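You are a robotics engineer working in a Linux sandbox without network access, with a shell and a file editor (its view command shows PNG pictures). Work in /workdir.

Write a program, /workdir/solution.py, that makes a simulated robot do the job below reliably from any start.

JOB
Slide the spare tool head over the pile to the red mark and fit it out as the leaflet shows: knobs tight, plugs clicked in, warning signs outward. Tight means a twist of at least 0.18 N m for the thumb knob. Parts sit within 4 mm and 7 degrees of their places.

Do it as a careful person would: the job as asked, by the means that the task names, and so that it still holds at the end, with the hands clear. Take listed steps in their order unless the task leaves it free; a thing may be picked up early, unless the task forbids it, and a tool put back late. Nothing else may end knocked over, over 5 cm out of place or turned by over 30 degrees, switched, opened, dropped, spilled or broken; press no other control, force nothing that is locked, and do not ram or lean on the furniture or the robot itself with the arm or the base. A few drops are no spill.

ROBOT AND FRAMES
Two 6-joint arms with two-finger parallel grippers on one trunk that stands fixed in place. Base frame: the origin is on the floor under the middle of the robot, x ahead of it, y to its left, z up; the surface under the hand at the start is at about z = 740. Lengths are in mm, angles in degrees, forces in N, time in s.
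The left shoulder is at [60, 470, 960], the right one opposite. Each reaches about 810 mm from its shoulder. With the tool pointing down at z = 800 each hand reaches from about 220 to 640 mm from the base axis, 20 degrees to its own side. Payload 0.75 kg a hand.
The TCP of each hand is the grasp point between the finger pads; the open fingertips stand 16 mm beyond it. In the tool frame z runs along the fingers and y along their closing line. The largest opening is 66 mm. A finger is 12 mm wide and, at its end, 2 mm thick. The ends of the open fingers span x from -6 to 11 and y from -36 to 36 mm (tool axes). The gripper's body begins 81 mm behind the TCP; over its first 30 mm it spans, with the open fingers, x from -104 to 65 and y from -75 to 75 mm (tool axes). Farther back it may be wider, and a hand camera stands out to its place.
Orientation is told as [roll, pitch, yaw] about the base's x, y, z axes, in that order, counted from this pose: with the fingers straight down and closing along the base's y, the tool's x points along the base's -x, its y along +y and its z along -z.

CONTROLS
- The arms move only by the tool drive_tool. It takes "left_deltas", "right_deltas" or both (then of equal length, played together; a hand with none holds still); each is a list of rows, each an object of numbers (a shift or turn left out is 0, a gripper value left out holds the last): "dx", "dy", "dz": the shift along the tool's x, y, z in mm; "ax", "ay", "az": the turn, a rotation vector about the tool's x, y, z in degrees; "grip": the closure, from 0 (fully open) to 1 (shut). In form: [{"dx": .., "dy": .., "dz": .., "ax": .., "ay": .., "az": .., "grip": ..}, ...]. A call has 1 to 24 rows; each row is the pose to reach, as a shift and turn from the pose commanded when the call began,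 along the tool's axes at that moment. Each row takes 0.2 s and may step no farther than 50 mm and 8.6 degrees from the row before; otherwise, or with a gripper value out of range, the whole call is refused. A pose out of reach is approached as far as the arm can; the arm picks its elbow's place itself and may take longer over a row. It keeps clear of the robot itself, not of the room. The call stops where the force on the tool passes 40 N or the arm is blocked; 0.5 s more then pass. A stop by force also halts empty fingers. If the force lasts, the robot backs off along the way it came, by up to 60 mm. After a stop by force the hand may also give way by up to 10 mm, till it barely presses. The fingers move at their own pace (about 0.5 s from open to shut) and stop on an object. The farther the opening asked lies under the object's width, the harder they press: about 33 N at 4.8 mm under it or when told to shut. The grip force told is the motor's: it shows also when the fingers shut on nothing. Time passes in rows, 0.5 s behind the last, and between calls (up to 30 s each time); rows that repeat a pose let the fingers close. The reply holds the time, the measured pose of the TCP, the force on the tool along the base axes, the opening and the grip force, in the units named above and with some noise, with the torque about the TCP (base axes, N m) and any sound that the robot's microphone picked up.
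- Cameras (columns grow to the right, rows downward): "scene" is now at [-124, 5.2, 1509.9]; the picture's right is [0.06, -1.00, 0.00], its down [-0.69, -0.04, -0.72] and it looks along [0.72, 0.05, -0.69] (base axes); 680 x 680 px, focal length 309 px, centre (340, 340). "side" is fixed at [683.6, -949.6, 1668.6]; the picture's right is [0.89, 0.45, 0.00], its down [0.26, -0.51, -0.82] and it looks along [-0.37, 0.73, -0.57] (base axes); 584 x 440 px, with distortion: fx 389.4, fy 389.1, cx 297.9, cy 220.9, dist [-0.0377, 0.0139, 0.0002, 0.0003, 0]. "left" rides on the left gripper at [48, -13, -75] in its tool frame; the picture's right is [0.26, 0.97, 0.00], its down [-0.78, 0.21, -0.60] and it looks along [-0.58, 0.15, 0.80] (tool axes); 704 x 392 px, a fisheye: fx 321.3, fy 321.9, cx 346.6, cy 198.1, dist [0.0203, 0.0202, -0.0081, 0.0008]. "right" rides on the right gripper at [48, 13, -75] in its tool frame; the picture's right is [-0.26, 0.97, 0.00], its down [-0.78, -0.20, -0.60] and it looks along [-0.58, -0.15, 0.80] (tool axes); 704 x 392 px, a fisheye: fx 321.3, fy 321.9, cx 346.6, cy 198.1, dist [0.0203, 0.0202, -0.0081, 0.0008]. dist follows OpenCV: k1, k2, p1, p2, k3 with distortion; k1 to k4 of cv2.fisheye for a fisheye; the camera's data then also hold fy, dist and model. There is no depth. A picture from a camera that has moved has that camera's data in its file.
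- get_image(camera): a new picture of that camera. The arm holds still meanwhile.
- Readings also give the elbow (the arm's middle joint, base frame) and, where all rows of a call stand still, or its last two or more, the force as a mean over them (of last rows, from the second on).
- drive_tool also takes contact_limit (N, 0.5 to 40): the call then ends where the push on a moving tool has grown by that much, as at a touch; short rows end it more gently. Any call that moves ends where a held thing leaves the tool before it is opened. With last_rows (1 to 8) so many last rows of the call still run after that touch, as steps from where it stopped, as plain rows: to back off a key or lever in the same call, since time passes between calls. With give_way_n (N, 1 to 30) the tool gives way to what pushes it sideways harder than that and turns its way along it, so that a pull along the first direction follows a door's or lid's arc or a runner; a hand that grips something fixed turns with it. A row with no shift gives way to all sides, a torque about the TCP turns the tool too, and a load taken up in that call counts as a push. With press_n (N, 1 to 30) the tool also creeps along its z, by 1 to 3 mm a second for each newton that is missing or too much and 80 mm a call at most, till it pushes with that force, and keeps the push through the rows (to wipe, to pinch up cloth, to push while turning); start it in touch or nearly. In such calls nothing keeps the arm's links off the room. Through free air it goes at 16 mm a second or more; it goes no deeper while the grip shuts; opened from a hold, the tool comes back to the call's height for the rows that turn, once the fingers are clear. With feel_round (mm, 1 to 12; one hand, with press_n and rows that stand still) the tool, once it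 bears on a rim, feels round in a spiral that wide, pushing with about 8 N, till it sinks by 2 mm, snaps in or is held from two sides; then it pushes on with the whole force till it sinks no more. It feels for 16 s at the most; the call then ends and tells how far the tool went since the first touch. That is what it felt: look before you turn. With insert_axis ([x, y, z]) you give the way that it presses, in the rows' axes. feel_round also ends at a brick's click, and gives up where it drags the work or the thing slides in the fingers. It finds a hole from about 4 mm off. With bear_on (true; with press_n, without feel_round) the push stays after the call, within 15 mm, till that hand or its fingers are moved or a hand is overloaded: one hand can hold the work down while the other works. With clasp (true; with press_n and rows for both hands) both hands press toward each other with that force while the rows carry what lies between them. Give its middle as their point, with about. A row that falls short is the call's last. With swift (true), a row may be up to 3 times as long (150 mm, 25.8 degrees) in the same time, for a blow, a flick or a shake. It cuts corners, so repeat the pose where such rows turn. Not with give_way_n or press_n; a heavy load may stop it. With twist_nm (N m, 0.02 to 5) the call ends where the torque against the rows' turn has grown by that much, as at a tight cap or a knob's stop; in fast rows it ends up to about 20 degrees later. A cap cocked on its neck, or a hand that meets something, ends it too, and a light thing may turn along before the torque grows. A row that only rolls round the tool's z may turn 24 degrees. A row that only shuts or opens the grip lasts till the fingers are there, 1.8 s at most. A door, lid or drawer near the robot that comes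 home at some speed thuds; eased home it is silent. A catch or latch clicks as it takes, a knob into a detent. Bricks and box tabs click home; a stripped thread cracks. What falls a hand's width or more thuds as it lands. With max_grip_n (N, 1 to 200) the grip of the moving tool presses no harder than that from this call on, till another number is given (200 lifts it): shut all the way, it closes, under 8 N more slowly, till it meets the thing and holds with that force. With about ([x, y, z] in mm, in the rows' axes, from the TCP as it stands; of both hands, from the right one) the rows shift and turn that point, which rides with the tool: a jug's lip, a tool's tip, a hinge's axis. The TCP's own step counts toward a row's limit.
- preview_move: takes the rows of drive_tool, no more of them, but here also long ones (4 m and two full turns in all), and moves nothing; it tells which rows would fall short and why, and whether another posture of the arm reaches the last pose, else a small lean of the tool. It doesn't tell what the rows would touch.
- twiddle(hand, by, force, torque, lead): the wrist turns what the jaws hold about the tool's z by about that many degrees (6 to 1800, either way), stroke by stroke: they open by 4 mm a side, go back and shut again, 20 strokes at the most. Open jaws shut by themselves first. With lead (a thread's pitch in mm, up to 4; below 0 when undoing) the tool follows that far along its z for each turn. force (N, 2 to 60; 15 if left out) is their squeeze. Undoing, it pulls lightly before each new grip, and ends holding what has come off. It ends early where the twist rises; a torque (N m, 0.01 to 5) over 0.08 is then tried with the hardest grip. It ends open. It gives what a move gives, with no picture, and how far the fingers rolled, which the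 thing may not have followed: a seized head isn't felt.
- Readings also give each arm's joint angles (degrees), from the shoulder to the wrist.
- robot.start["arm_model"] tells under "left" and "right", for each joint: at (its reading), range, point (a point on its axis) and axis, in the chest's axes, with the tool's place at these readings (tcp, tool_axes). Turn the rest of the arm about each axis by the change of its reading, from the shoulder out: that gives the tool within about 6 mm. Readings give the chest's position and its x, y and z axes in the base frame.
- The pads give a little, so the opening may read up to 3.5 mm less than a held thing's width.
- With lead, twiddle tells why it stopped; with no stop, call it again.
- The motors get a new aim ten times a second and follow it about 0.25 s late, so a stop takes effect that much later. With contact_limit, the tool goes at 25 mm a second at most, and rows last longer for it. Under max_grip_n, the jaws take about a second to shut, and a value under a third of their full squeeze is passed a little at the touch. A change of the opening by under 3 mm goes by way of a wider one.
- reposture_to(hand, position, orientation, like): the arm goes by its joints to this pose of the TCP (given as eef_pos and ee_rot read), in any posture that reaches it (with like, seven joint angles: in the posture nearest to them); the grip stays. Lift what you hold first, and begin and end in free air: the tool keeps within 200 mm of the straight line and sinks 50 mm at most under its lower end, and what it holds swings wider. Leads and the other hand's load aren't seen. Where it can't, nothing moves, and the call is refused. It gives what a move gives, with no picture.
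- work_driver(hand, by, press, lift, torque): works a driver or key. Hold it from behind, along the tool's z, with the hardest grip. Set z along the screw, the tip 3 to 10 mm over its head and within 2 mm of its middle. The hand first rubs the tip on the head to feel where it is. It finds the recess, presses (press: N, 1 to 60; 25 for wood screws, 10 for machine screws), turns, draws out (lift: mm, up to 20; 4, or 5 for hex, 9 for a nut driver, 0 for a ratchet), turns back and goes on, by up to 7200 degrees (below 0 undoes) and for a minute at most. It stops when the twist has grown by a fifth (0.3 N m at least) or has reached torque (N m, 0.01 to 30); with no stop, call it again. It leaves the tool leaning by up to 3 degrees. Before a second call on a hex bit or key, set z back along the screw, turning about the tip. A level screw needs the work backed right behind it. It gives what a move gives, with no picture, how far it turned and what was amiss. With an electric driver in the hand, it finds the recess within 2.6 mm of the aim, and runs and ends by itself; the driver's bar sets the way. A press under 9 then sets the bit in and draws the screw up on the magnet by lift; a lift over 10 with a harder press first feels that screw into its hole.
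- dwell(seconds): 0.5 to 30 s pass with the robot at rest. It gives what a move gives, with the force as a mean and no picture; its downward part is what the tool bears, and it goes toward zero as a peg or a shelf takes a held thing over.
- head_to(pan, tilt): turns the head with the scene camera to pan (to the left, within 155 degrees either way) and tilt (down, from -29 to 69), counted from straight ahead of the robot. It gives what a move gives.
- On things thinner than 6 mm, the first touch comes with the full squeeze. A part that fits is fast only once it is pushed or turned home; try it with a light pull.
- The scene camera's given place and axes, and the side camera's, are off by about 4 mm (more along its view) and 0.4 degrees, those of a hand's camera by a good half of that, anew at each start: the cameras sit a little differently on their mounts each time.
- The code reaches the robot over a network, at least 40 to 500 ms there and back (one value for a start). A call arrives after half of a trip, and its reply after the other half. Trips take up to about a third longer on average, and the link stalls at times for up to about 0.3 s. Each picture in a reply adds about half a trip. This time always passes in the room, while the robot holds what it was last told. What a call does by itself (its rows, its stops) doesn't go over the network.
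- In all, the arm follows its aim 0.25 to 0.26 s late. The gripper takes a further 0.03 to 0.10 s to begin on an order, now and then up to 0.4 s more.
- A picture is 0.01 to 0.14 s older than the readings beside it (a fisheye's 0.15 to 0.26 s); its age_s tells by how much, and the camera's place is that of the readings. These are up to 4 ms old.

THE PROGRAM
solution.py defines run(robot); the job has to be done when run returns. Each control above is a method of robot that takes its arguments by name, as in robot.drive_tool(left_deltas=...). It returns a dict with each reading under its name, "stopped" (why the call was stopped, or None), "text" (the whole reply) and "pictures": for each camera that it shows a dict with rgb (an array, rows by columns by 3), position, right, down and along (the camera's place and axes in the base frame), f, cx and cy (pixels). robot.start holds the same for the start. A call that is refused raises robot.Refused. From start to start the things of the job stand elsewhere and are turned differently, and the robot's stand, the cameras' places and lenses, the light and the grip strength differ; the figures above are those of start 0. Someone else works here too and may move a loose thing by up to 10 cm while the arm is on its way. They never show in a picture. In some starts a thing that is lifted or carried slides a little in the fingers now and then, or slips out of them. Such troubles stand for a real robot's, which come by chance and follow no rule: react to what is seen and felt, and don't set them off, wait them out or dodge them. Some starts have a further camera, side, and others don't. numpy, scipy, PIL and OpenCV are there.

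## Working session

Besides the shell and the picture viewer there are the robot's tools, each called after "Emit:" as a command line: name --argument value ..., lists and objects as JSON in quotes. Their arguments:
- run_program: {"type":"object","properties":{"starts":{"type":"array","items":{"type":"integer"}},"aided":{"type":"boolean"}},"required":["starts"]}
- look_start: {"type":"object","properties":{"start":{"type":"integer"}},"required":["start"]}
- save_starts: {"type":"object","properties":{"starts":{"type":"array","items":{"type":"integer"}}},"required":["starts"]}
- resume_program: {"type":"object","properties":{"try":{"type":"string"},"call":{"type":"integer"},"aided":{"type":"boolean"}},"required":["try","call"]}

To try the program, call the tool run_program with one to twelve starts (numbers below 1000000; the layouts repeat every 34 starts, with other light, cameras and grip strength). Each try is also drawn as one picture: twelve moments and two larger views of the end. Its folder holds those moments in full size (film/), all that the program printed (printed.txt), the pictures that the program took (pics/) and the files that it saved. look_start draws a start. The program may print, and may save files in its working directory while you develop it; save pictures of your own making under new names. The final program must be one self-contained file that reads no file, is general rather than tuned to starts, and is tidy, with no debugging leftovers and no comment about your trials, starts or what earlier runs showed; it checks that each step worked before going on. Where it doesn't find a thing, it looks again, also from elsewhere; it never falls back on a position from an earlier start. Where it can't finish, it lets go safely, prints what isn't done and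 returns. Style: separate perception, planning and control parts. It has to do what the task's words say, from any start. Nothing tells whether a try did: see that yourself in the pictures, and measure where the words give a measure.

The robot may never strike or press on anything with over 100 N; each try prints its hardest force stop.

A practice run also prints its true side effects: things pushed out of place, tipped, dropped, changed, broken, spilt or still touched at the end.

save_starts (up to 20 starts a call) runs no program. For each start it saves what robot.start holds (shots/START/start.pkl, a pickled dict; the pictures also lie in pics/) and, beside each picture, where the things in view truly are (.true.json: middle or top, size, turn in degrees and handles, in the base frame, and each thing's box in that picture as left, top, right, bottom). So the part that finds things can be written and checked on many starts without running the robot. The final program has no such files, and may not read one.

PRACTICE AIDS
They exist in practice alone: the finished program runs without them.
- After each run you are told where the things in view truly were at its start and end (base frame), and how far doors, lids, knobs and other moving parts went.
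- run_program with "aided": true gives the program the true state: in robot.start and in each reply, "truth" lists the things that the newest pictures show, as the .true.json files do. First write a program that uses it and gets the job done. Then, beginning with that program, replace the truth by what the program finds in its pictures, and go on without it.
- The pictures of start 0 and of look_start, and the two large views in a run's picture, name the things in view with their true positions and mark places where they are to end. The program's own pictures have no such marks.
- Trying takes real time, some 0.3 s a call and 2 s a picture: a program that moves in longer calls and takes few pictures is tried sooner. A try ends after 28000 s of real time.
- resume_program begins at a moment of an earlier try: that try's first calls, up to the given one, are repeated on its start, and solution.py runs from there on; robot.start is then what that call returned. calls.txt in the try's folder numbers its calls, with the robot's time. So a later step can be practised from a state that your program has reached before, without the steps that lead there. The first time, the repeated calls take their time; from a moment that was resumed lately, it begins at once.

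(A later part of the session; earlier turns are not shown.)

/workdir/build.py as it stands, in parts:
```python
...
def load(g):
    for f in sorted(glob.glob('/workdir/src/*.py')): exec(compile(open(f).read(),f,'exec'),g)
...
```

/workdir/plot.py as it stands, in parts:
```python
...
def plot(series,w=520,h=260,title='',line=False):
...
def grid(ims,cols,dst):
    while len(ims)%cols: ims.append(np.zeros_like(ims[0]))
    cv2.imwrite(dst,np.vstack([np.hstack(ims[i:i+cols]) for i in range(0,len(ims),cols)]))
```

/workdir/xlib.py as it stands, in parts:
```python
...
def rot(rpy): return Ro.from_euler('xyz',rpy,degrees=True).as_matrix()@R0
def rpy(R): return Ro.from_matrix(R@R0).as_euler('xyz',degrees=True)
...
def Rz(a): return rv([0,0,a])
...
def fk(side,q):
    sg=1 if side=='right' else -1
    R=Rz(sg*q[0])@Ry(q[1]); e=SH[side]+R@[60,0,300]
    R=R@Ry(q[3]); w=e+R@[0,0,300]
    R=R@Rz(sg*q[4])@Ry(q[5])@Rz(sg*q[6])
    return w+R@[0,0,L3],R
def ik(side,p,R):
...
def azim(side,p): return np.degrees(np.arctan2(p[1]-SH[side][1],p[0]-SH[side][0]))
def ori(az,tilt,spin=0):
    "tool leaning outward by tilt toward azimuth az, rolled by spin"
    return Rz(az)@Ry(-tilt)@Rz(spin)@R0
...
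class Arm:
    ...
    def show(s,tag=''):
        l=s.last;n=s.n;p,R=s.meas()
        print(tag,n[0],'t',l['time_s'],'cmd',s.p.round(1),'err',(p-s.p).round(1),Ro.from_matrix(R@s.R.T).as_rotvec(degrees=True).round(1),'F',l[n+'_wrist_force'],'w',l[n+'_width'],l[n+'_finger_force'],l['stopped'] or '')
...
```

View /workdir/v/a.png

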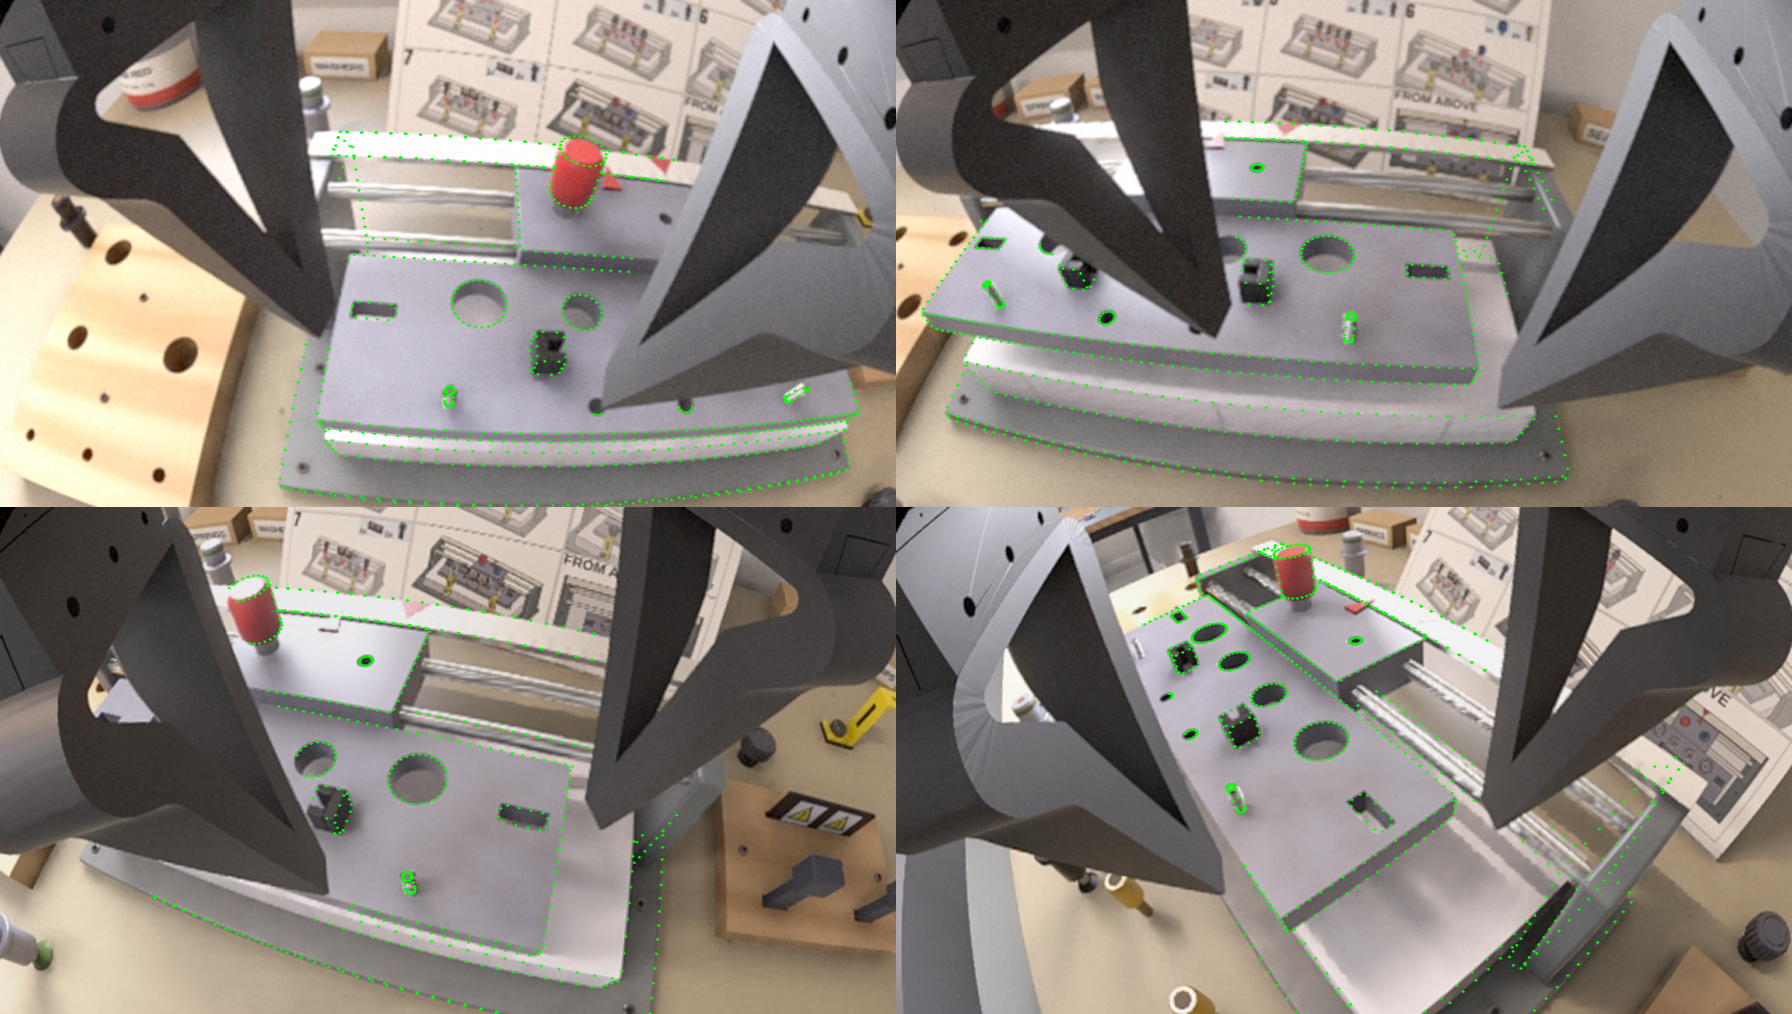

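```bash
cd /workdir; cat > solution.py <<'E'
import sys; sys.path.insert(0,'/workdir')
from xlib import *
def run(robot):
    L=Arm(robot,'left'); Rr=Arm(robot,'right')
    for A,p,R in((L,[480,30,960],ori(-45,25,0)),(Rr,[380,-330,900],ori(20,5,0))):
        A.last=robot.reposture_to(hand=A.n,position=p,orientation=rpy(R).tolist()); A.p=np.array(p,float); A.R=R; A.show()
    log=[]; q0={A.n:ik(A.n,A.p,A.R) for A in(L,Rr)}
    def go(d,n=1):
        kw={}; q={}
        for A in (L,Rr):
            q[A.n]=q0[A.n]+d
            p,R=fk(A.n,q[A.n]); v=np.r_[A.R.T@(p-A.p),Ro.from_matrix(A.R.T@R).as_rotvec(degrees=True)]
            kw[A.n+'_deltas']=[dict(zip(('dx','dy','dz','ax','ay','az'),map(float,v*(j+1)/n))) for j in range(n)]
            A.p,A.R=p,R
        r=robot.drive_tool(**kw); log.append((q,r,None))
    for i in range(6): go(np.zeros(7))
    for j,st in ((0,.1),(1,.2),(3,.15),(4,.1),(5,.1),(6,.1)):
        for a in list(range(1,11))+[10,10]+list(range(9,-11,-1))+[-10,-10]+list(range(-9,1)):
            d=np.zeros(7); d[j]=a*st; go(d)
    pickle.dump(log,open('fric.pkl','wb'))
E
```

```text
(no output)
```

Emit:
run_program --starts '[6]'

```text
start 6: the program ran to its end; ended at 266 s after 272 calls; force stops 0; side effects: none; picture: runs/006_start6/film.png
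truly, at the start (base frame, mm): lifting sucker middle [517.0, 438.0, 777.0], turned -86.0 degrees; forwarding sucker middle [666.0, 248.0, 777.0], turned -93.0 degrees; sheet separator middle [432.0, -484.0, 774.0], turned 37.0 degrees; rear guide middle [445.0, -290.0, 777.0], turned -90.0 degrees; lifting sucker middle [268.0, 38.0, 777.0], turned 48.0 degrees; forwarding sucker middle [271.0, 203.0, 777.0], turned -108.0 degrees; sheet separator middle [641.0, -423.0, 774.0], turned -178.0 degrees; rear guide middle [445.0, -380.0, 777.0], turned -90.0 degrees; sucker guard middle [515.0, -335.0, 764.0], turned -90.0 degrees; blower nozzle middle [303.0, -14.0, 763.0], turned -1.0 degrees; thumb knob middle [313.0, -225.0, 754.0], turned 87.0 degrees; blower nozzle middle [310.0, -101.0, 763.0], turned -56.0 degrees; thumb knob middle [579.0, -290.0, 754.0], turned 141.0 degrees; vacuum valve middle [522.0, 226.0, 752.0], turned 168.0 degrees; spare tool head middle [439.0, 21.0, 836.0], slid to 0.0 (shut 0.0, open 40.0)
truly, at the end (base frame, mm): lifting sucker middle [517.0, 438.0, 777.0], turned -86.0 degrees; forwarding sucker middle [666.0, 248.0, 777.0], turned -93.0 degrees; sheet separator middle [432.0, -484.0, 774.0], turned 37.0 degrees; rear guide middle [445.0, -290.0, 777.0], turned -90.0 degrees; lifting sucker middle [268.0, 38.0, 777.0], turned 48.0 degrees; forwarding sucker middle [271.0, 203.0, 777.0], turned -108.0 degrees; sheet separator middle [641.0, -423.0, 774.0], turned -178.0 degrees; rear guide middle [445.0, -380.0, 777.0], turned -90.0 degrees; sucker guard middle [515.0, -335.0, 764.0], turned -90.0 degrees; blower nozzle middle [303.0, -14.0, 763.0], turned -1.0 degrees; thumb knob middle [313.0, -225.0, 754.0], turned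 87.0 degrees; blower nozzle middle [310.0, -101.0, 763.0], turned -56.0 degrees; thumb knob middle [579.0, -290.0, 754.0], turned 141.0 degrees; vacuum valve middle [522.0, 226.0, 752.0], turned 168.0 degrees; spare tool head middle [439.0, 21.0, 836.0], slid to 0.0 (shut 0.0, open 40.0); leaflet middle [738.0, -39.0, 873.0], turned -97.0 degrees
truly, parts that move: spare tool head slides from 0 (shut) to 40 (open) mm: 0 at the start, 0 to 0 on the way, 0 at the end
 l t 1.6 cmd [480.  30. 960.] err [-4.5  2.4 -9.7] [ 1.3  1.3 -0.1] F [-13.7, 14.3, -3.3] w 66.0 0.1 
 r t 3.2 cmd [ 380. -330.  900.] err [-0.5  0.9  1. ] [-0.1  0.3 -0.4] F [2.2, 0.7, 5.9] w 66.0 0.1
```

```bash
cd /workdir; python3 - <<'E'
from xlib import *; from plot import *
log=pickle.load(open('runs/006_start6/fric.pkl','rb'))
ims=[]
for n in ('left','right'):
    qc=np.array([l[0][n] for l in log]); q=np.array([l[1][n+'_joint angles'] for l in log]); t=np.arange(len(q))
    q2=np.array([ik(n,l[1][n+'_eef_pos'],rot(l[1][n+'_ee_rot'])) for l in log]); print(qc[0].round(1),(q2-q).std(0).round(2),(q2-q).mean(0).round(2))
    for j in (0,1,3,4,5,6): ims.append(plot([(t,qc[:,j]),(t,q[:,j])],w=800,h=190,title=f'{n} j{j}',line=True))
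grid([ims[i+6*k] for i in range(6) for k in (0,1)],2,'v/a.png')
E
```

```text
[46.5 36.   0.  59.  -0.8 60.   1.8] [0.04 0.04 0.   0.07 0.05 0.07 0.06] [ 0.   -0.11  0.    0.15 -0.   -0.09  0.03]
[ 23.8   3.2   0.  118.5  -0.4  53.4   4.1] [0.04 0.04 0.   0.04 0.05 0.05 0.06] [ 0.01 -0.09  0.    0.12 -0.01 -0.08  0.06]
```

View /workdir/v/a.png

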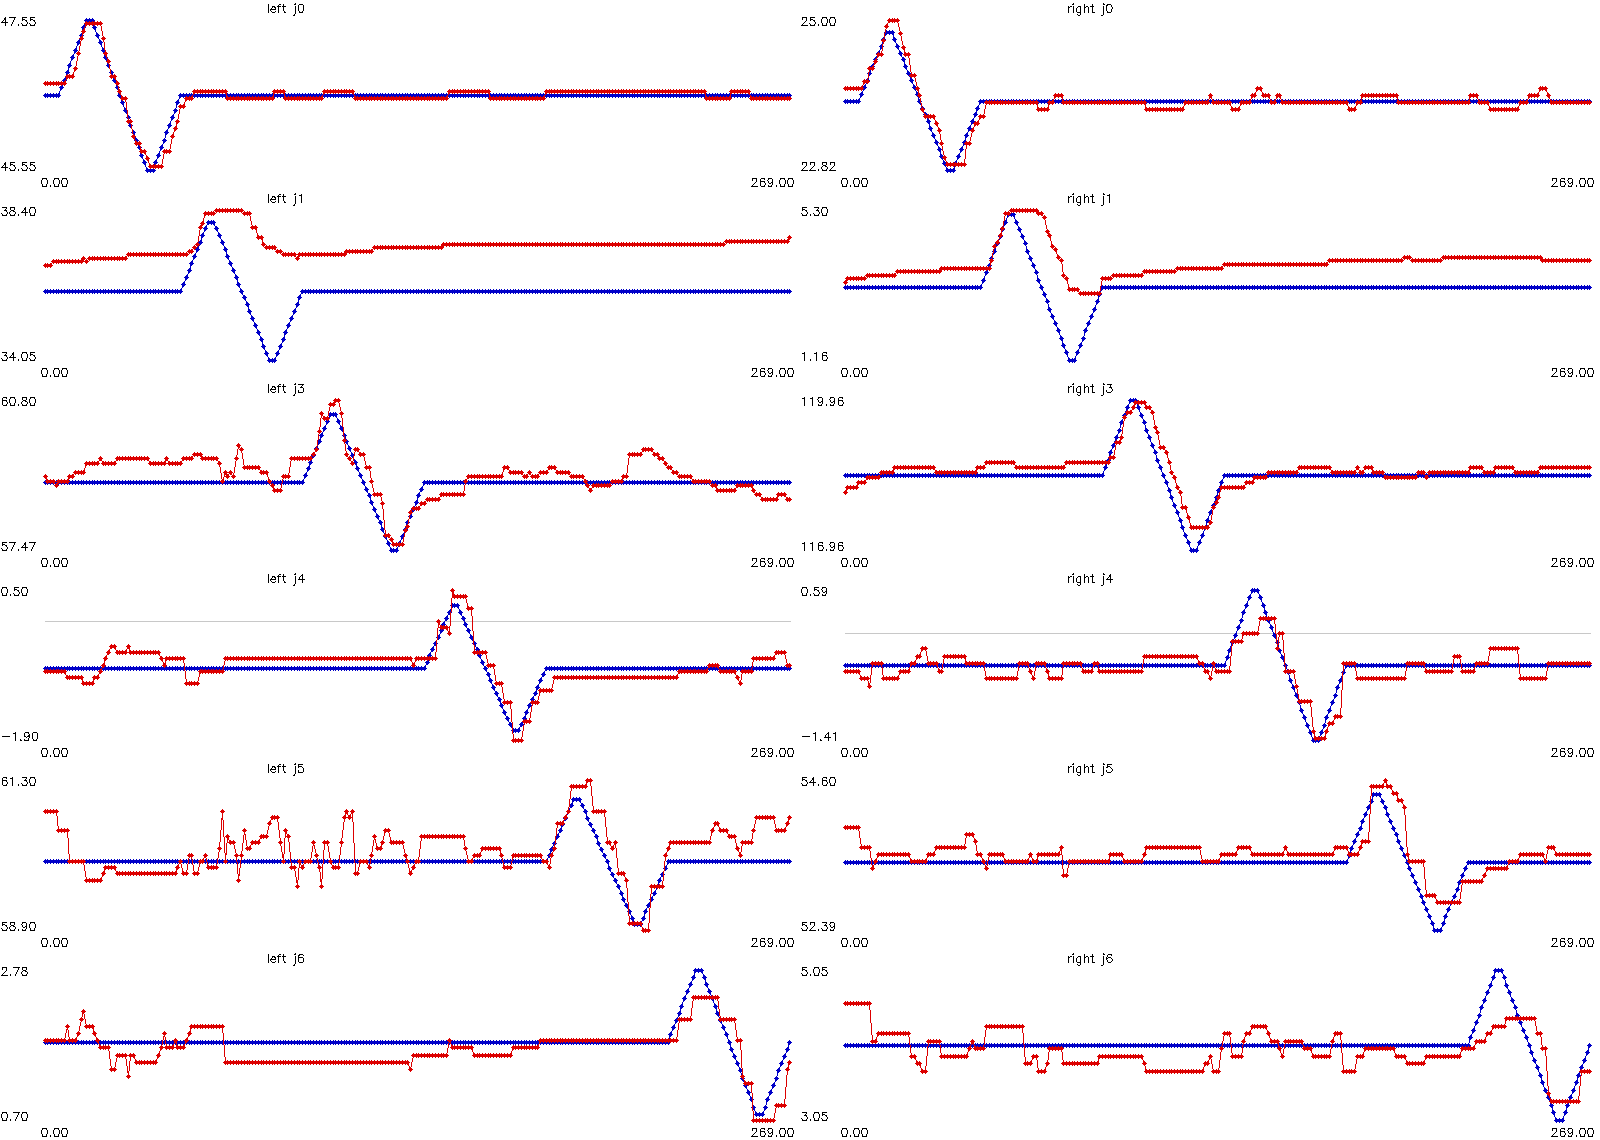

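```bash
cd /workdir; python3 - <<'E'
from xlib import *; from plot import *
log=pickle.load(open('runs/006_start6/fric.pkl','rb'))
ims=[]
for n in ('left','right'):
    P=[fk(n,l[0][n]) for l in log]; t=np.arange(len(log))
    az=azim(n,P[0][0])
    e=np.array([Rz(-az)@(np.array(l[1][n+'_eef_pos'])-p[0]) for l,p in zip(log,P)])
    w=np.array([Rz(-az)@Ro.from_matrix(rot(l[1][n+'_ee_rot'])@p[1].T).as_rotvec(degrees=True) for l,p in zip(log,P)])
    F=np.array([Rz(-az)@l[1][n+'_wrist_force'] for l in log])
    ims+=[plot([(t,e[:,0]),(t,e[:,1])],w=800,h=260,title=n+' radial, tangential err',line=True),plot([(t,e[:,2])],w=800,h=260,title='z',line=True),plot([(t,w[:,k]) for k in range(3)],w=800,h=260,title='rot',line=True),plot([(t,F[:,k]) for k in range(3)],w=800,h=260,title='F',line=True)]
grid([ims[i+4*k] for i in range(4) for k in (0,1)],2,'v/a.png')
E
```

```text
(no output)
```

View /workdir/v/a.png

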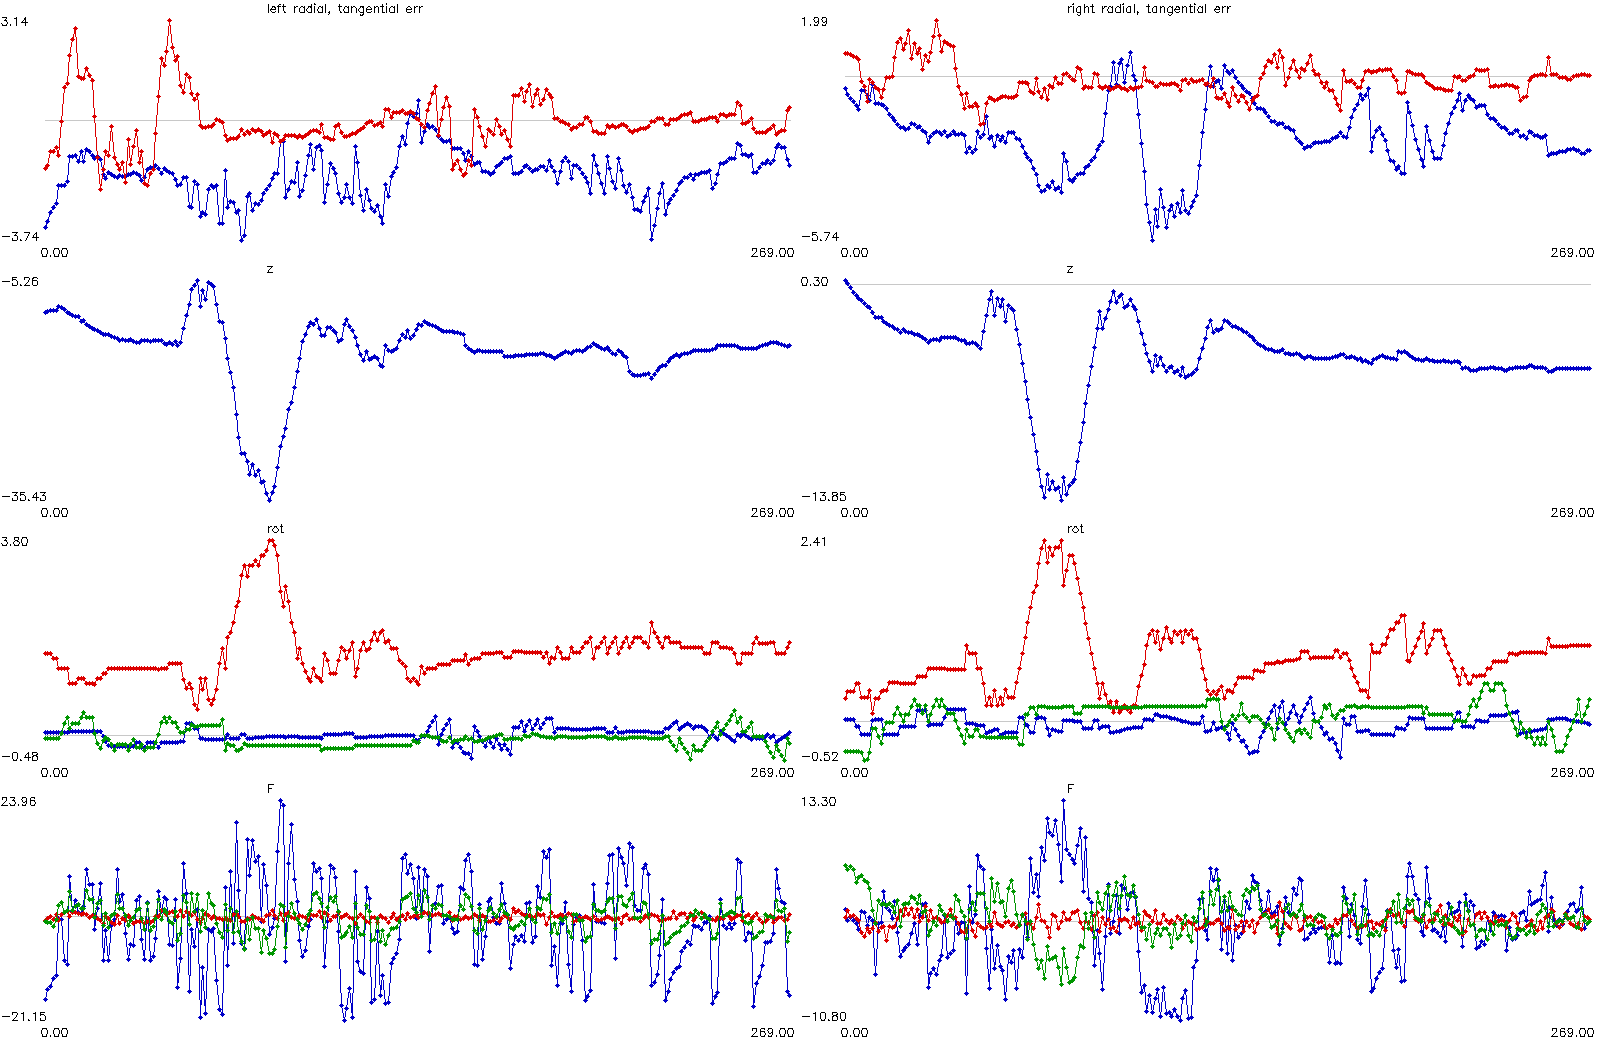

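```bash
cd /workdir; ls; wc -l src/* *.py
```

```text
__pycache__
ba0.pkl
ba0.py
build.py
crop.py
dev.py
fix1.pkl
fixfit.py
mont.py
pba.py
pics
plot.py
runs
shots
solution.py
src
start0
truth.py
v
vis.py
xlib.py
zoom.py
   13 src/00_head.py
  221 src/10_geometry.py
   22 src/20_models.py
  185 src/40_camera.py
   29 ba0.py
    8 build.py
   12 crop.py
   20 dev.py
   26 fixfit.py
   17 mont.py
   37 pba.py
   16 plot.py
   20 solution.py
    7 truth.py
   31 vis.py
   73 xlib.py
   11 zoom.py
  748 total
```

```bash
cd /workdir; cat src/00_head.py src/10_geometry.py src/20_models.py src/40_camera.py
```

```text
"""Slide the spare tool head to the red mark and fit it out as its leaflet shows.

Lengths are in mm and angles in degrees. Poses are 4 x 4 matrices. The file has
five parts: geometry, models, perception, planning and control; run() is last.
"""
import copy
import itertools

import cv2
import numpy as np
from scipy.spatial import ConvexHull
from scipy.spatial.transform import Rotation


# =============================================================================
# Geometry
# =============================================================================

UP = np.array([0.0, 0.0, 1.0])


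def vec(*values):
    return np.array(values, float)


def unit(v):
    return v / (np.linalg.norm(v, axis=-1, keepdims=True) + 1e-12)


def norm(v):
    return float(np.linalg.norm(v))


def wrap(angle, period=360.0):
    return (angle + period / 2) % period - period / 2


def turn(rotvec):
    """Rotation matrix of a rotation vector."""
    return cv2.Rodrigues(np.radians(np.asarray(rotvec, float)))[0]


def turn_vector(matrix):
    return Rotation.from_matrix(matrix[:3, :3]).as_rotvec(degrees=True)


def rot_y(angle):
    return turn([0, angle, 0])


def rot_z(angle):
    return turn([0, 0, angle])


def pose(position=(0, 0, 0), rotation=None):
    matrix = np.eye(4)
    matrix[:3, 3] = position
    if rotation is not None:
        matrix[:3, :3] = rotation
    return matrix


def inverse(matrix):
    return pose(-matrix[:3, :3].T @ matrix[:3, 3], matrix[:3, :3].T)


def apply(matrix, points):
    return np.asarray(points, float) @ matrix[:3, :3].T + matrix[:3, 3]


def shifted(matrix, offset):
    return pose(offset) @ matrix


def nudged(matrix, twist, pivot):
    """The pose turned about a pivot by twist[3:], then shifted by twist[:3]."""
    rotation = turn(twist[3:])
    return pose(twist[:3] + pivot - rotation @ pivot, rotation) @ matrix


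def twist_between(start, end):
    """Shift and turn, along the outer axes, that take one pose to another."""
    return np.r_[end[:3, 3] - start[:3, 3], turn_vector(end[:3, :3] @ start[:3, :3].T)]


def blend(start, end, share):
    return nudged(start, share * twist_between(start, end), start[:3, 3])


def heading(v):
    return float(np.degrees(np.arctan2(v[1], v[0])))


def angle_between(a, b):
    return float(np.degrees(np.arccos(np.clip(unit(a) @ unit(b), -1, 1))))


def aligning(a, b):
    """The least rotation that takes direction a to direction b."""
    axis = np.cross(a, b)
    if norm(axis) < 1e-9:
        axis = np.cross(a, [0.6, 0.8, 0.0])
    return turn(unit(axis) * angle_between(a, b))


class Body:
    """A rigid thing: convex solids that hide and block, and the edges it shows.

    Every solid and edge carries the name of a colour of PALETTE.
    """

    def __init__(self, step):
        self.step = step            # spacing of the edge samples
        self.hulls = []             # (plane normals, plane offsets)
        self.drums = []             # upright cylinders: x, y, radius, z0, z1
        self.flanks = []            # cone flanks: x, y, r0, z0, r1, z1
        self.hull_colours, self.drum_colours = [], []
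        self.points, self.tangents = np.zeros((0, 3)), np.zeros((0, 3))
        self.corners = np.zeros((0, 3))

    def _add_edge(self, points, tangents):
        self.points = np.vstack([self.points, points])
        self.tangents = np.vstack([self.tangents, tangents])

    def lines(self, corners, closed=False):
        corners = np.array(corners, float)
        ends = np.roll(corners, -1, 0) if closed else corners[1:]
        for a, b in zip(corners, ends):
            count = max(1, round(norm(b - a) / self.step))
            share = (np.arange(count)[:, None] + 0.5) / count
            self._add_edge(a + share * (b - a), np.tile(unit(b - a), (count, 1)))
        return self

    def rectangle(self, xs, ys, z):
        return self.lines([(xs[i], ys[j], z) for i, j in ((0, 0), (1, 0), (1, 1), (0, 1))], True)

    def circle(self, x, y, z, radius):
        count = max(14, round(2 * np.pi * radius / min(self.step, 3.0)))
        a = np.arange(count) * 2 * np.pi / count
        self._add_edge(np.c_[x + radius * np.cos(a), y + radius * np.sin(a), z + 0 * a],
                       np.c_[-np.sin(a), np.cos(a), 0 * a])
        return self

    def hull(self, corners, colour):
        planes = np.unique(ConvexHull(corners).equations.round(6), axis=0)
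        self.hulls.append((planes[:, :3], -planes[:, 3]))
        self.hull_colours.append(colour)
        self.corners = np.vstack([self.corners, corners])
        return self

    def box(self, xs, ys, zs, colour, edges=True):
        self.hull(np.array(list(itertools.product(xs, ys, zs)), float), colour)
        if edges:
            self.rectangle(xs, ys, zs[0]).rectangle(xs, ys, zs[1])
            for x, y in itertools.product(xs, ys):
                self.lines([(x, y, zs[0]), (x, y, zs[1])])
        return self

    def lathe(self, sections, x=0.0, y=0.0):
        """Turned sections (z0, z1, r0, r1, colour) about an upright axis."""
        for z0, z1, r0, r1, colour in sections:
            self.flanks.append((x, y, r0, z0, r1, z1))
            slices = 1 + int(abs(r1 - r0) / 1.6)
            zs, rs = np.linspace(z0, z1, slices + 1), np.linspace(r0, r1, slices + 1)
            for i in range(slices):
                self.drums.append((x, y, min(rs[i], rs[i + 1]), zs[i], zs[i + 1]))
                self.drum_colours.append(colour)
            rim = [(x + i * r, y + j * r, z) for r, z in ((r0, z0), (r1, z1))
                   for i, j in ((1, 0), (0, 1), (-1, 0), (0, -1))]
            self.corners = np.vstack([self.corners, rim])
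        for radius, z in {(s[2 + i], s[i]) for s in sections for i in (0, 1)}:
            self.circle(x, y, z, radius)
        return self

    def outline(self, eye):
        """Edge samples and their tangents, with the flanks' outlines as seen from eye."""
        points, tangents = [self.points], [self.tangents]
        for x, y, r0, z0, r1, z1 in self.flanks:
            count = round((z1 - z0) / self.step)
            away = vec(eye[0] - x, eye[1] - y)
            cosine = (r0 + (r1 - r0) * (eye[2] - z0) / (z1 - z0)) / (norm(away) + 1e-9)
            if count == 0 or abs(cosine) > 0.95:
                continue
            share = (np.arange(count)[:, None] + 0.5) / count
            for sign in (1, -1):
                a = np.arctan2(away[1], away[0]) + sign * np.arccos(cosine)
                low, high = (vec(x + r * np.cos(a), y + r * np.sin(a), z)
                             for r, z in ((r0, z0), (r1, z1)))
                points.append(low + share * (high - low))
                tangents.append(np.tile(unit(high - low), (count, 1)))
        return np.vstack(points), np.vstack(tangents)

    def entries(self, eye, rays, grow=0.0):
        """For each solid, the multiple of each ray at which it enters (inf: it misses)."""
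        found = []
        with np.errstate(divide="ignore", invalid="ignore"):
            for normals, offsets in self.hulls:
                rate = rays @ normals.T + 1e-12
                reach = (offsets + grow - normals @ eye) / rate
                near = np.where(rate < 0, reach, 0).max(1).clip(0)
                far = np.where(rate > 0, reach, np.inf).min(1)
                found.append(np.where(near < far, near, np.inf)[None])
            if self.drums:
                x, y, radius, z0, z1 = np.array(self.drums).T[:, :, None]
                dx, dy = eye[0] - x, eye[1] - y
                a = rays[:, 0] ** 2 + rays[:, 1] ** 2 + 1e-12
                b = dx * rays[:, 0] + dy * rays[:, 1]
                root = np.sqrt(b * b - a * (dx * dx + dy * dy - (radius + grow) ** 2))
                low, high = (z0 - grow - eye[2]) / rays[:, 2], (z1 + grow - eye[2]) / rays[:, 2]
                near = np.maximum((-b - root) / a, np.minimum(low, high)).clip(0)
                far = np.minimum((-b + root) / a, np.maximum(low, high))
                found.append(np.where(near < far, near, np.inf))
        return np.vstack(found)

    def hides(self, eye, points, grow):
        return self.entries(eye, points - eye, grow).min(0) < 1.0

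    def distance(self, points):
        """Distance from each point to the nearest solid (negative inside)."""
        least = np.full(len(points), np.inf)
        for normals, offsets in self.hulls:
            over = points @ normals.T - offsets
            if len(offsets) == 6:
                gap = np.linalg.norm(over.clip(0), axis=1) + over.max(1).clip(None, 0)
            else:
                gap = over.max(1)
            least = np.minimum(least, gap)
        for x, y, radius, z0, z1 in self.drums:
            out = np.hypot(points[:, 0] - x, points[:, 1] - y) - radius
            off = np.maximum(z0 - points[:, 2], points[:, 2] - z1)
            gap = np.hypot(out.clip(0), off.clip(0)) + np.maximum(out, off).clip(None, 0)
            least = np.minimum(least, gap)
        return least


def make_finger():
    """The finger on the tool's +y side, at an opening of 0."""
    finger = Body(3.0)
    finger.hull(vec((7.7, 0.3, 15.6), (-2, 0.2, 15.2), (7.5, 1.2, 15.6), (-2, 1.2, 15.2),
                    (19, 5.8, -40), (19.2, 24.3, -40), (-27, 7, -52), (-23, 25, -42),
                    (19, 8, -60), (19, 26, -60), (-22, 8, -60), (-22, 26, -60)), "finger")
    finger.hull(vec(*[(x, y, z) for x, z in ((18, -39), (25, -45), (27.3, -51), (25, -57), (18, -61))
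                      for y in (1.7 - 0.103 * z, 26.2)]), "finger")
    finger.box((-21, 19), (8, 26.2), (-82, -60), "finger", edges=False)
    finger.lines([(19, 5.8, -39.7), (7.7, 0.3, 15.6), (-2, 0.2, 15.0), (-25.5, 6.7, -48.5)])
    finger.lines([(7.5, 1.1, 15.8), (19.2, 24.3, -40)])
    return finger


FINGER = make_finger()


def fingers_at(tool, width):
    """Both fingers as (body, pose); the second one is the mirror image of the first."""
    return [(FINGER, tool @ pose((0, side * width / 2, 0), np.diag([1, side, 1]))) for side in (1, -1)]


# =============================================================================
# Perception: pictures, and fitting a body's edges to them
# =============================================================================

class View:
    """One picture of a hand camera. Its pose is the best belief and may be refined."""

    def __init__(self, picture):
        self.rgb = np.ascontiguousarray(picture["rgb"])
        self.focal = vec(picture["f"], picture["fy"])
        self.centre = vec(picture["cx"], picture["cy"])
        self.warp = np.array(picture["dist"], float)
        u, _, vt = np.linalg.svd(np.c_[picture["right"], picture["down"], picture["along"]])
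        self.read_pose = pose(picture["position"], u @ vt)
        self.pose = self.read_pose.copy()
        self.tone = np.log(cv2.GaussianBlur(self.rgb.astype(np.float32), (0, 0), 0.7) + 20)
        self.size = vec(self.rgb.shape[1], self.rgb.shape[0])
        self._grain = {}

    @property
    def eye(self):
        return self.pose[:3, 3]

    def _bend(self, angle):
        a2, k = angle * angle, self.warp
        return 1 + a2 * (k[0] + a2 * (k[1] + a2 * (k[2] + a2 * k[3])))

    def project(self, points):
        local = (points - self.eye) @ self.pose[:3, :3]
        radius = np.hypot(local[..., 0], local[..., 1]) + 1e-9
        angle = np.minimum(np.arctan2(radius, local[..., 2]), 1.6)
        gain = angle * self._bend(angle) / radius
        return self.centre + self.focal * local[..., :2] * gain[..., None]

    def rays(self, pixels):
        flat = (np.asarray(pixels, float) - self.centre) / self.focal
        radius = np.linalg.norm(flat, axis=-1, keepdims=True) + 1e-9
        angle = radius
        for _ in range(6):
            angle = radius / self._bend(angle)
        local = np.concatenate([flat / radius * np.sin(angle), np.cos(angle)], -1)
        return local @ self.pose[:3, :3].T

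    def on_level(self, pixels, z):
        rays = self.rays(pixels)
        return self.eye + rays * ((z - self.eye[2]) / np.minimum(rays[..., 2:], -1e-3))

    def shows(self, pixels, border=4):
        inside = ((pixels > border) & (pixels < self.size - 1 - border)).all(-1)
        return inside & (np.linalg.norm(pixels - self.centre, axis=-1) < 352 - border)

    def grain(self, blur):
        """Edge direction (as a doubled angle) per pixel, saturating with contrast."""
        if blur not in self._grain:
            gx = cv2.Sobel(self.tone, cv2.CV_32F, 1, 0, scale=1 / 8)
            gy = cv2.Sobel(self.tone, cv2.CV_32F, 0, 1, scale=1 / 8)
            xx, xy, yy = (gx * gx).mean(2), (gx * gy).mean(2), (gy * gy).mean(2)
            field = np.dstack([xx - yy, 2 * xy]) / (xx + yy + 0.03 ** 2)[..., None]
            self._grain[blur] = cv2.GaussianBlur(field, (0, 0), blur) if blur else field
        return self._grain[blur]


def sample(image, pixels):
    """Bilinear samples of an image at an array of pixels of any shape."""
    flat = pixels.reshape(-1, 2).astype(np.float32)
    padded = np.zeros((-(-len(flat) // 1024) * 1024, 2), np.float32)
    padded[:len(flat)] = flat
    out = cv2.remap(image, padded.reshape(-1, 1024, 2), None, cv2.INTER_LINEAR,
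                    borderMode=cv2.BORDER_REPLICATE)
    return out.reshape(len(padded), -1)[:len(flat)].reshape(pixels.shape[:-1] + (-1,))


def hidden(eye, points, things, grow):
    """Which points lie behind any of the things, a list of (body, pose)."""
    mask = np.zeros(len(points), bool)
    for body, where in things:
        back = inverse(where)
        mask |= body.hides(apply(back, eye), apply(back, points), grow)
    return mask


def visible_edges(view, things, screens=(), grow=1.0):
    """Edge samples of the things that neither they nor the screens hide from the view."""
    points, tangents = [], []
    for body, where in things:
        p, t = body.outline(apply(inverse(where), view.eye))
        points.append(apply(where, p))
        tangents.append(t @ where[:3, :3].T)
    points, tangents = np.vstack(points), np.vstack(tangents)
    keep = view.shows(view.project(points))
    keep &= np.abs((unit(points - view.eye) * tangents).sum(1)) < 0.97
    points, tangents = points[keep], tangents[keep]
    keep = ~hidden(view.eye, points, things, -0.15) & ~hidden(view.eye, points, screens, grow)
    return points[keep], tangents[keep]


def edge_normals(view, points, tangents):
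    pixels = view.project(points)
    along = unit(view.project(points + 0.2 * tangents) - pixels)
    return pixels, np.stack([-along[..., 1], along[..., 0]], -1)


def edge_agreement(view, pixels, normals, blur=0):
    """Per sample, from -1 to 1: does the picture have an edge of that direction there?"""
    field = sample(view.grain(blur), pixels)
    nx, ny = normals[..., 0], normals[..., 1]
    return (field[..., 0] * (nx * nx - ny * ny) + field[..., 1] * 2 * nx * ny) * view.shows(pixels)


def nearest_edges(view, pixels, normals, reach):
    """Offset along each normal to the likeliest edge within reach, and its weight."""
    steps = np.arange(-np.ceil(reach) - 1.5, np.ceil(reach) + 1.6, 0.5)
    line = pixels[:, None] + steps[:, None] * normals[:, None]
    along = np.stack([normals[:, 1], -normals[:, 0]], -1)[:, None]
    rows = [sample(view.tone, line + k * along) for k in (-1, 0, 1)]
    mean = sum(rows) / 3
    across = np.sqrt(((mean[:, 2:] - mean[:, :-2]) ** 2).mean(2))
    aside = np.sqrt((((rows[2] - rows[0]) / 2)[:, 1:-1] ** 2).mean(2))
    low, mid, high = across[:, :-2], across[:, 1:-1], across[:, 2:]
    clarity = (mid ** 2 - 2 * aside[:, 1:-1] ** 2).clip(0) / (mid ** 2 + 0.035 ** 2)
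    merit = clarity * mid ** 0.25 * ((mid >= low) & (mid > high))
    merit = merit * np.exp(-0.5 * (steps[2:-2] / (0.7 * reach)) ** 2)
    i, k = np.arange(len(pixels)), merit.argmax(1)
    fine = 0.25 * (low - high)[i, k] / np.minimum((low - 2 * mid + high)[i, k], -1e-9)
    return steps[2:-2][k] + fine.clip(-0.5, 0.5), clarity[i, k] * (merit[i, k] > 0)


class Fit:
    """Result of an edge fit: the motion found, and how well the picture bears it out."""

    def __init__(self, motion, support, count, spread):
        self.motion, self.support, self.count, self.spread = motion, support, count, spread


def fit_edges(view, points, tangents, pivot, freedom, reaches=(6, 4, 3, 2, 1.5, 1.5)):
    """Move edge samples rigidly till they lie on the picture's edges.

    freedom is a 6 x n matrix: its columns are the twists about the pivot that are
    allowed, each as large as one standard deviation of what is known beforehand.
    """
    count = freedom.shape[1]
    state, spread, support = np.zeros(count), np.full(6, np.inf), 0.0
    if len(points) < 8:
        return Fit(np.eye(4), 0.0, len(points), spread)
    for reach in reaches:
        motion = nudged(np.eye(4), freedom @ state, pivot)
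        moved = apply(motion, points)
        pixels, normals = edge_normals(view, moved, tangents @ motion[:3, :3].T)
        offsets, weights = nearest_edges(view, pixels, normals, reach)
        weights = weights * view.shows(pixels)
        pull = np.stack([((view.project(moved + 0.1 * axis) - pixels) * normals).sum(1) * 10
                         for axis in np.eye(3)], 1)
        lever = moved - apply(motion, pivot)
        slope = np.c_[pull, np.radians(np.cross(lever, pull))] @ freedom
        change = np.zeros(count)
        for _ in range(4):
            miss = offsets - slope @ change
            trust = weights / (1 + (miss / (0.45 * reach)) ** 2) ** 2 / max(1.0, 0.5 * reach) ** 2
            info = slope.T @ (slope * trust[:, None]) + np.eye(count)
            change = np.linalg.solve(info, slope.T @ (trust * offsets) - state)
        state += change
        support = float(np.mean(weights * (np.abs(offsets - slope @ change) < 1.0)))
        spread = np.sqrt(np.diag(freedom @ np.linalg.solve(info, freedom.T)).clip(0))
    return Fit(nudged(np.eye(4), freedom @ state, pivot), support, len(points), spread)


def best_swing(view, points, tangents, spans, step, blur):
    """Search turns about the eye that bring the edge samples onto edges; best first."""
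    pixels, normals = edge_normals(view, points, tangents)
    axes = view.pose[:3, :3].T
    flow = np.stack([view.project(apply(nudged(np.eye(4), np.r_[0, 0, 0, axis], view.eye), points))
                     - pixels for axis in axes], -1)
    grids = [np.arange(-round(s / d), round(s / d) + 1) * d
             for s, d in zip(spans, (step, step, 2 * step))]
    turns = np.stack(np.meshgrid(*grids, indexing="ij"), -1).reshape(-1, 3)
    scores = np.concatenate([
        edge_agreement(view, pixels + np.einsum("pij,tj->tpi", flow, part), normals, blur).mean(1)
        for part in np.array_split(turns, 1 + len(turns) * len(points) // 400000)])
    best = []
    for i in np.argsort(-scores)[:200]:
        if len(best) < 3 and all(norm(turns[i] - other) > 4 * step for other in best):
            best.append(turns[i])
    return [nudged(np.eye(4), np.r_[0, 0, 0, t @ axes], view.eye) for t in best]
```

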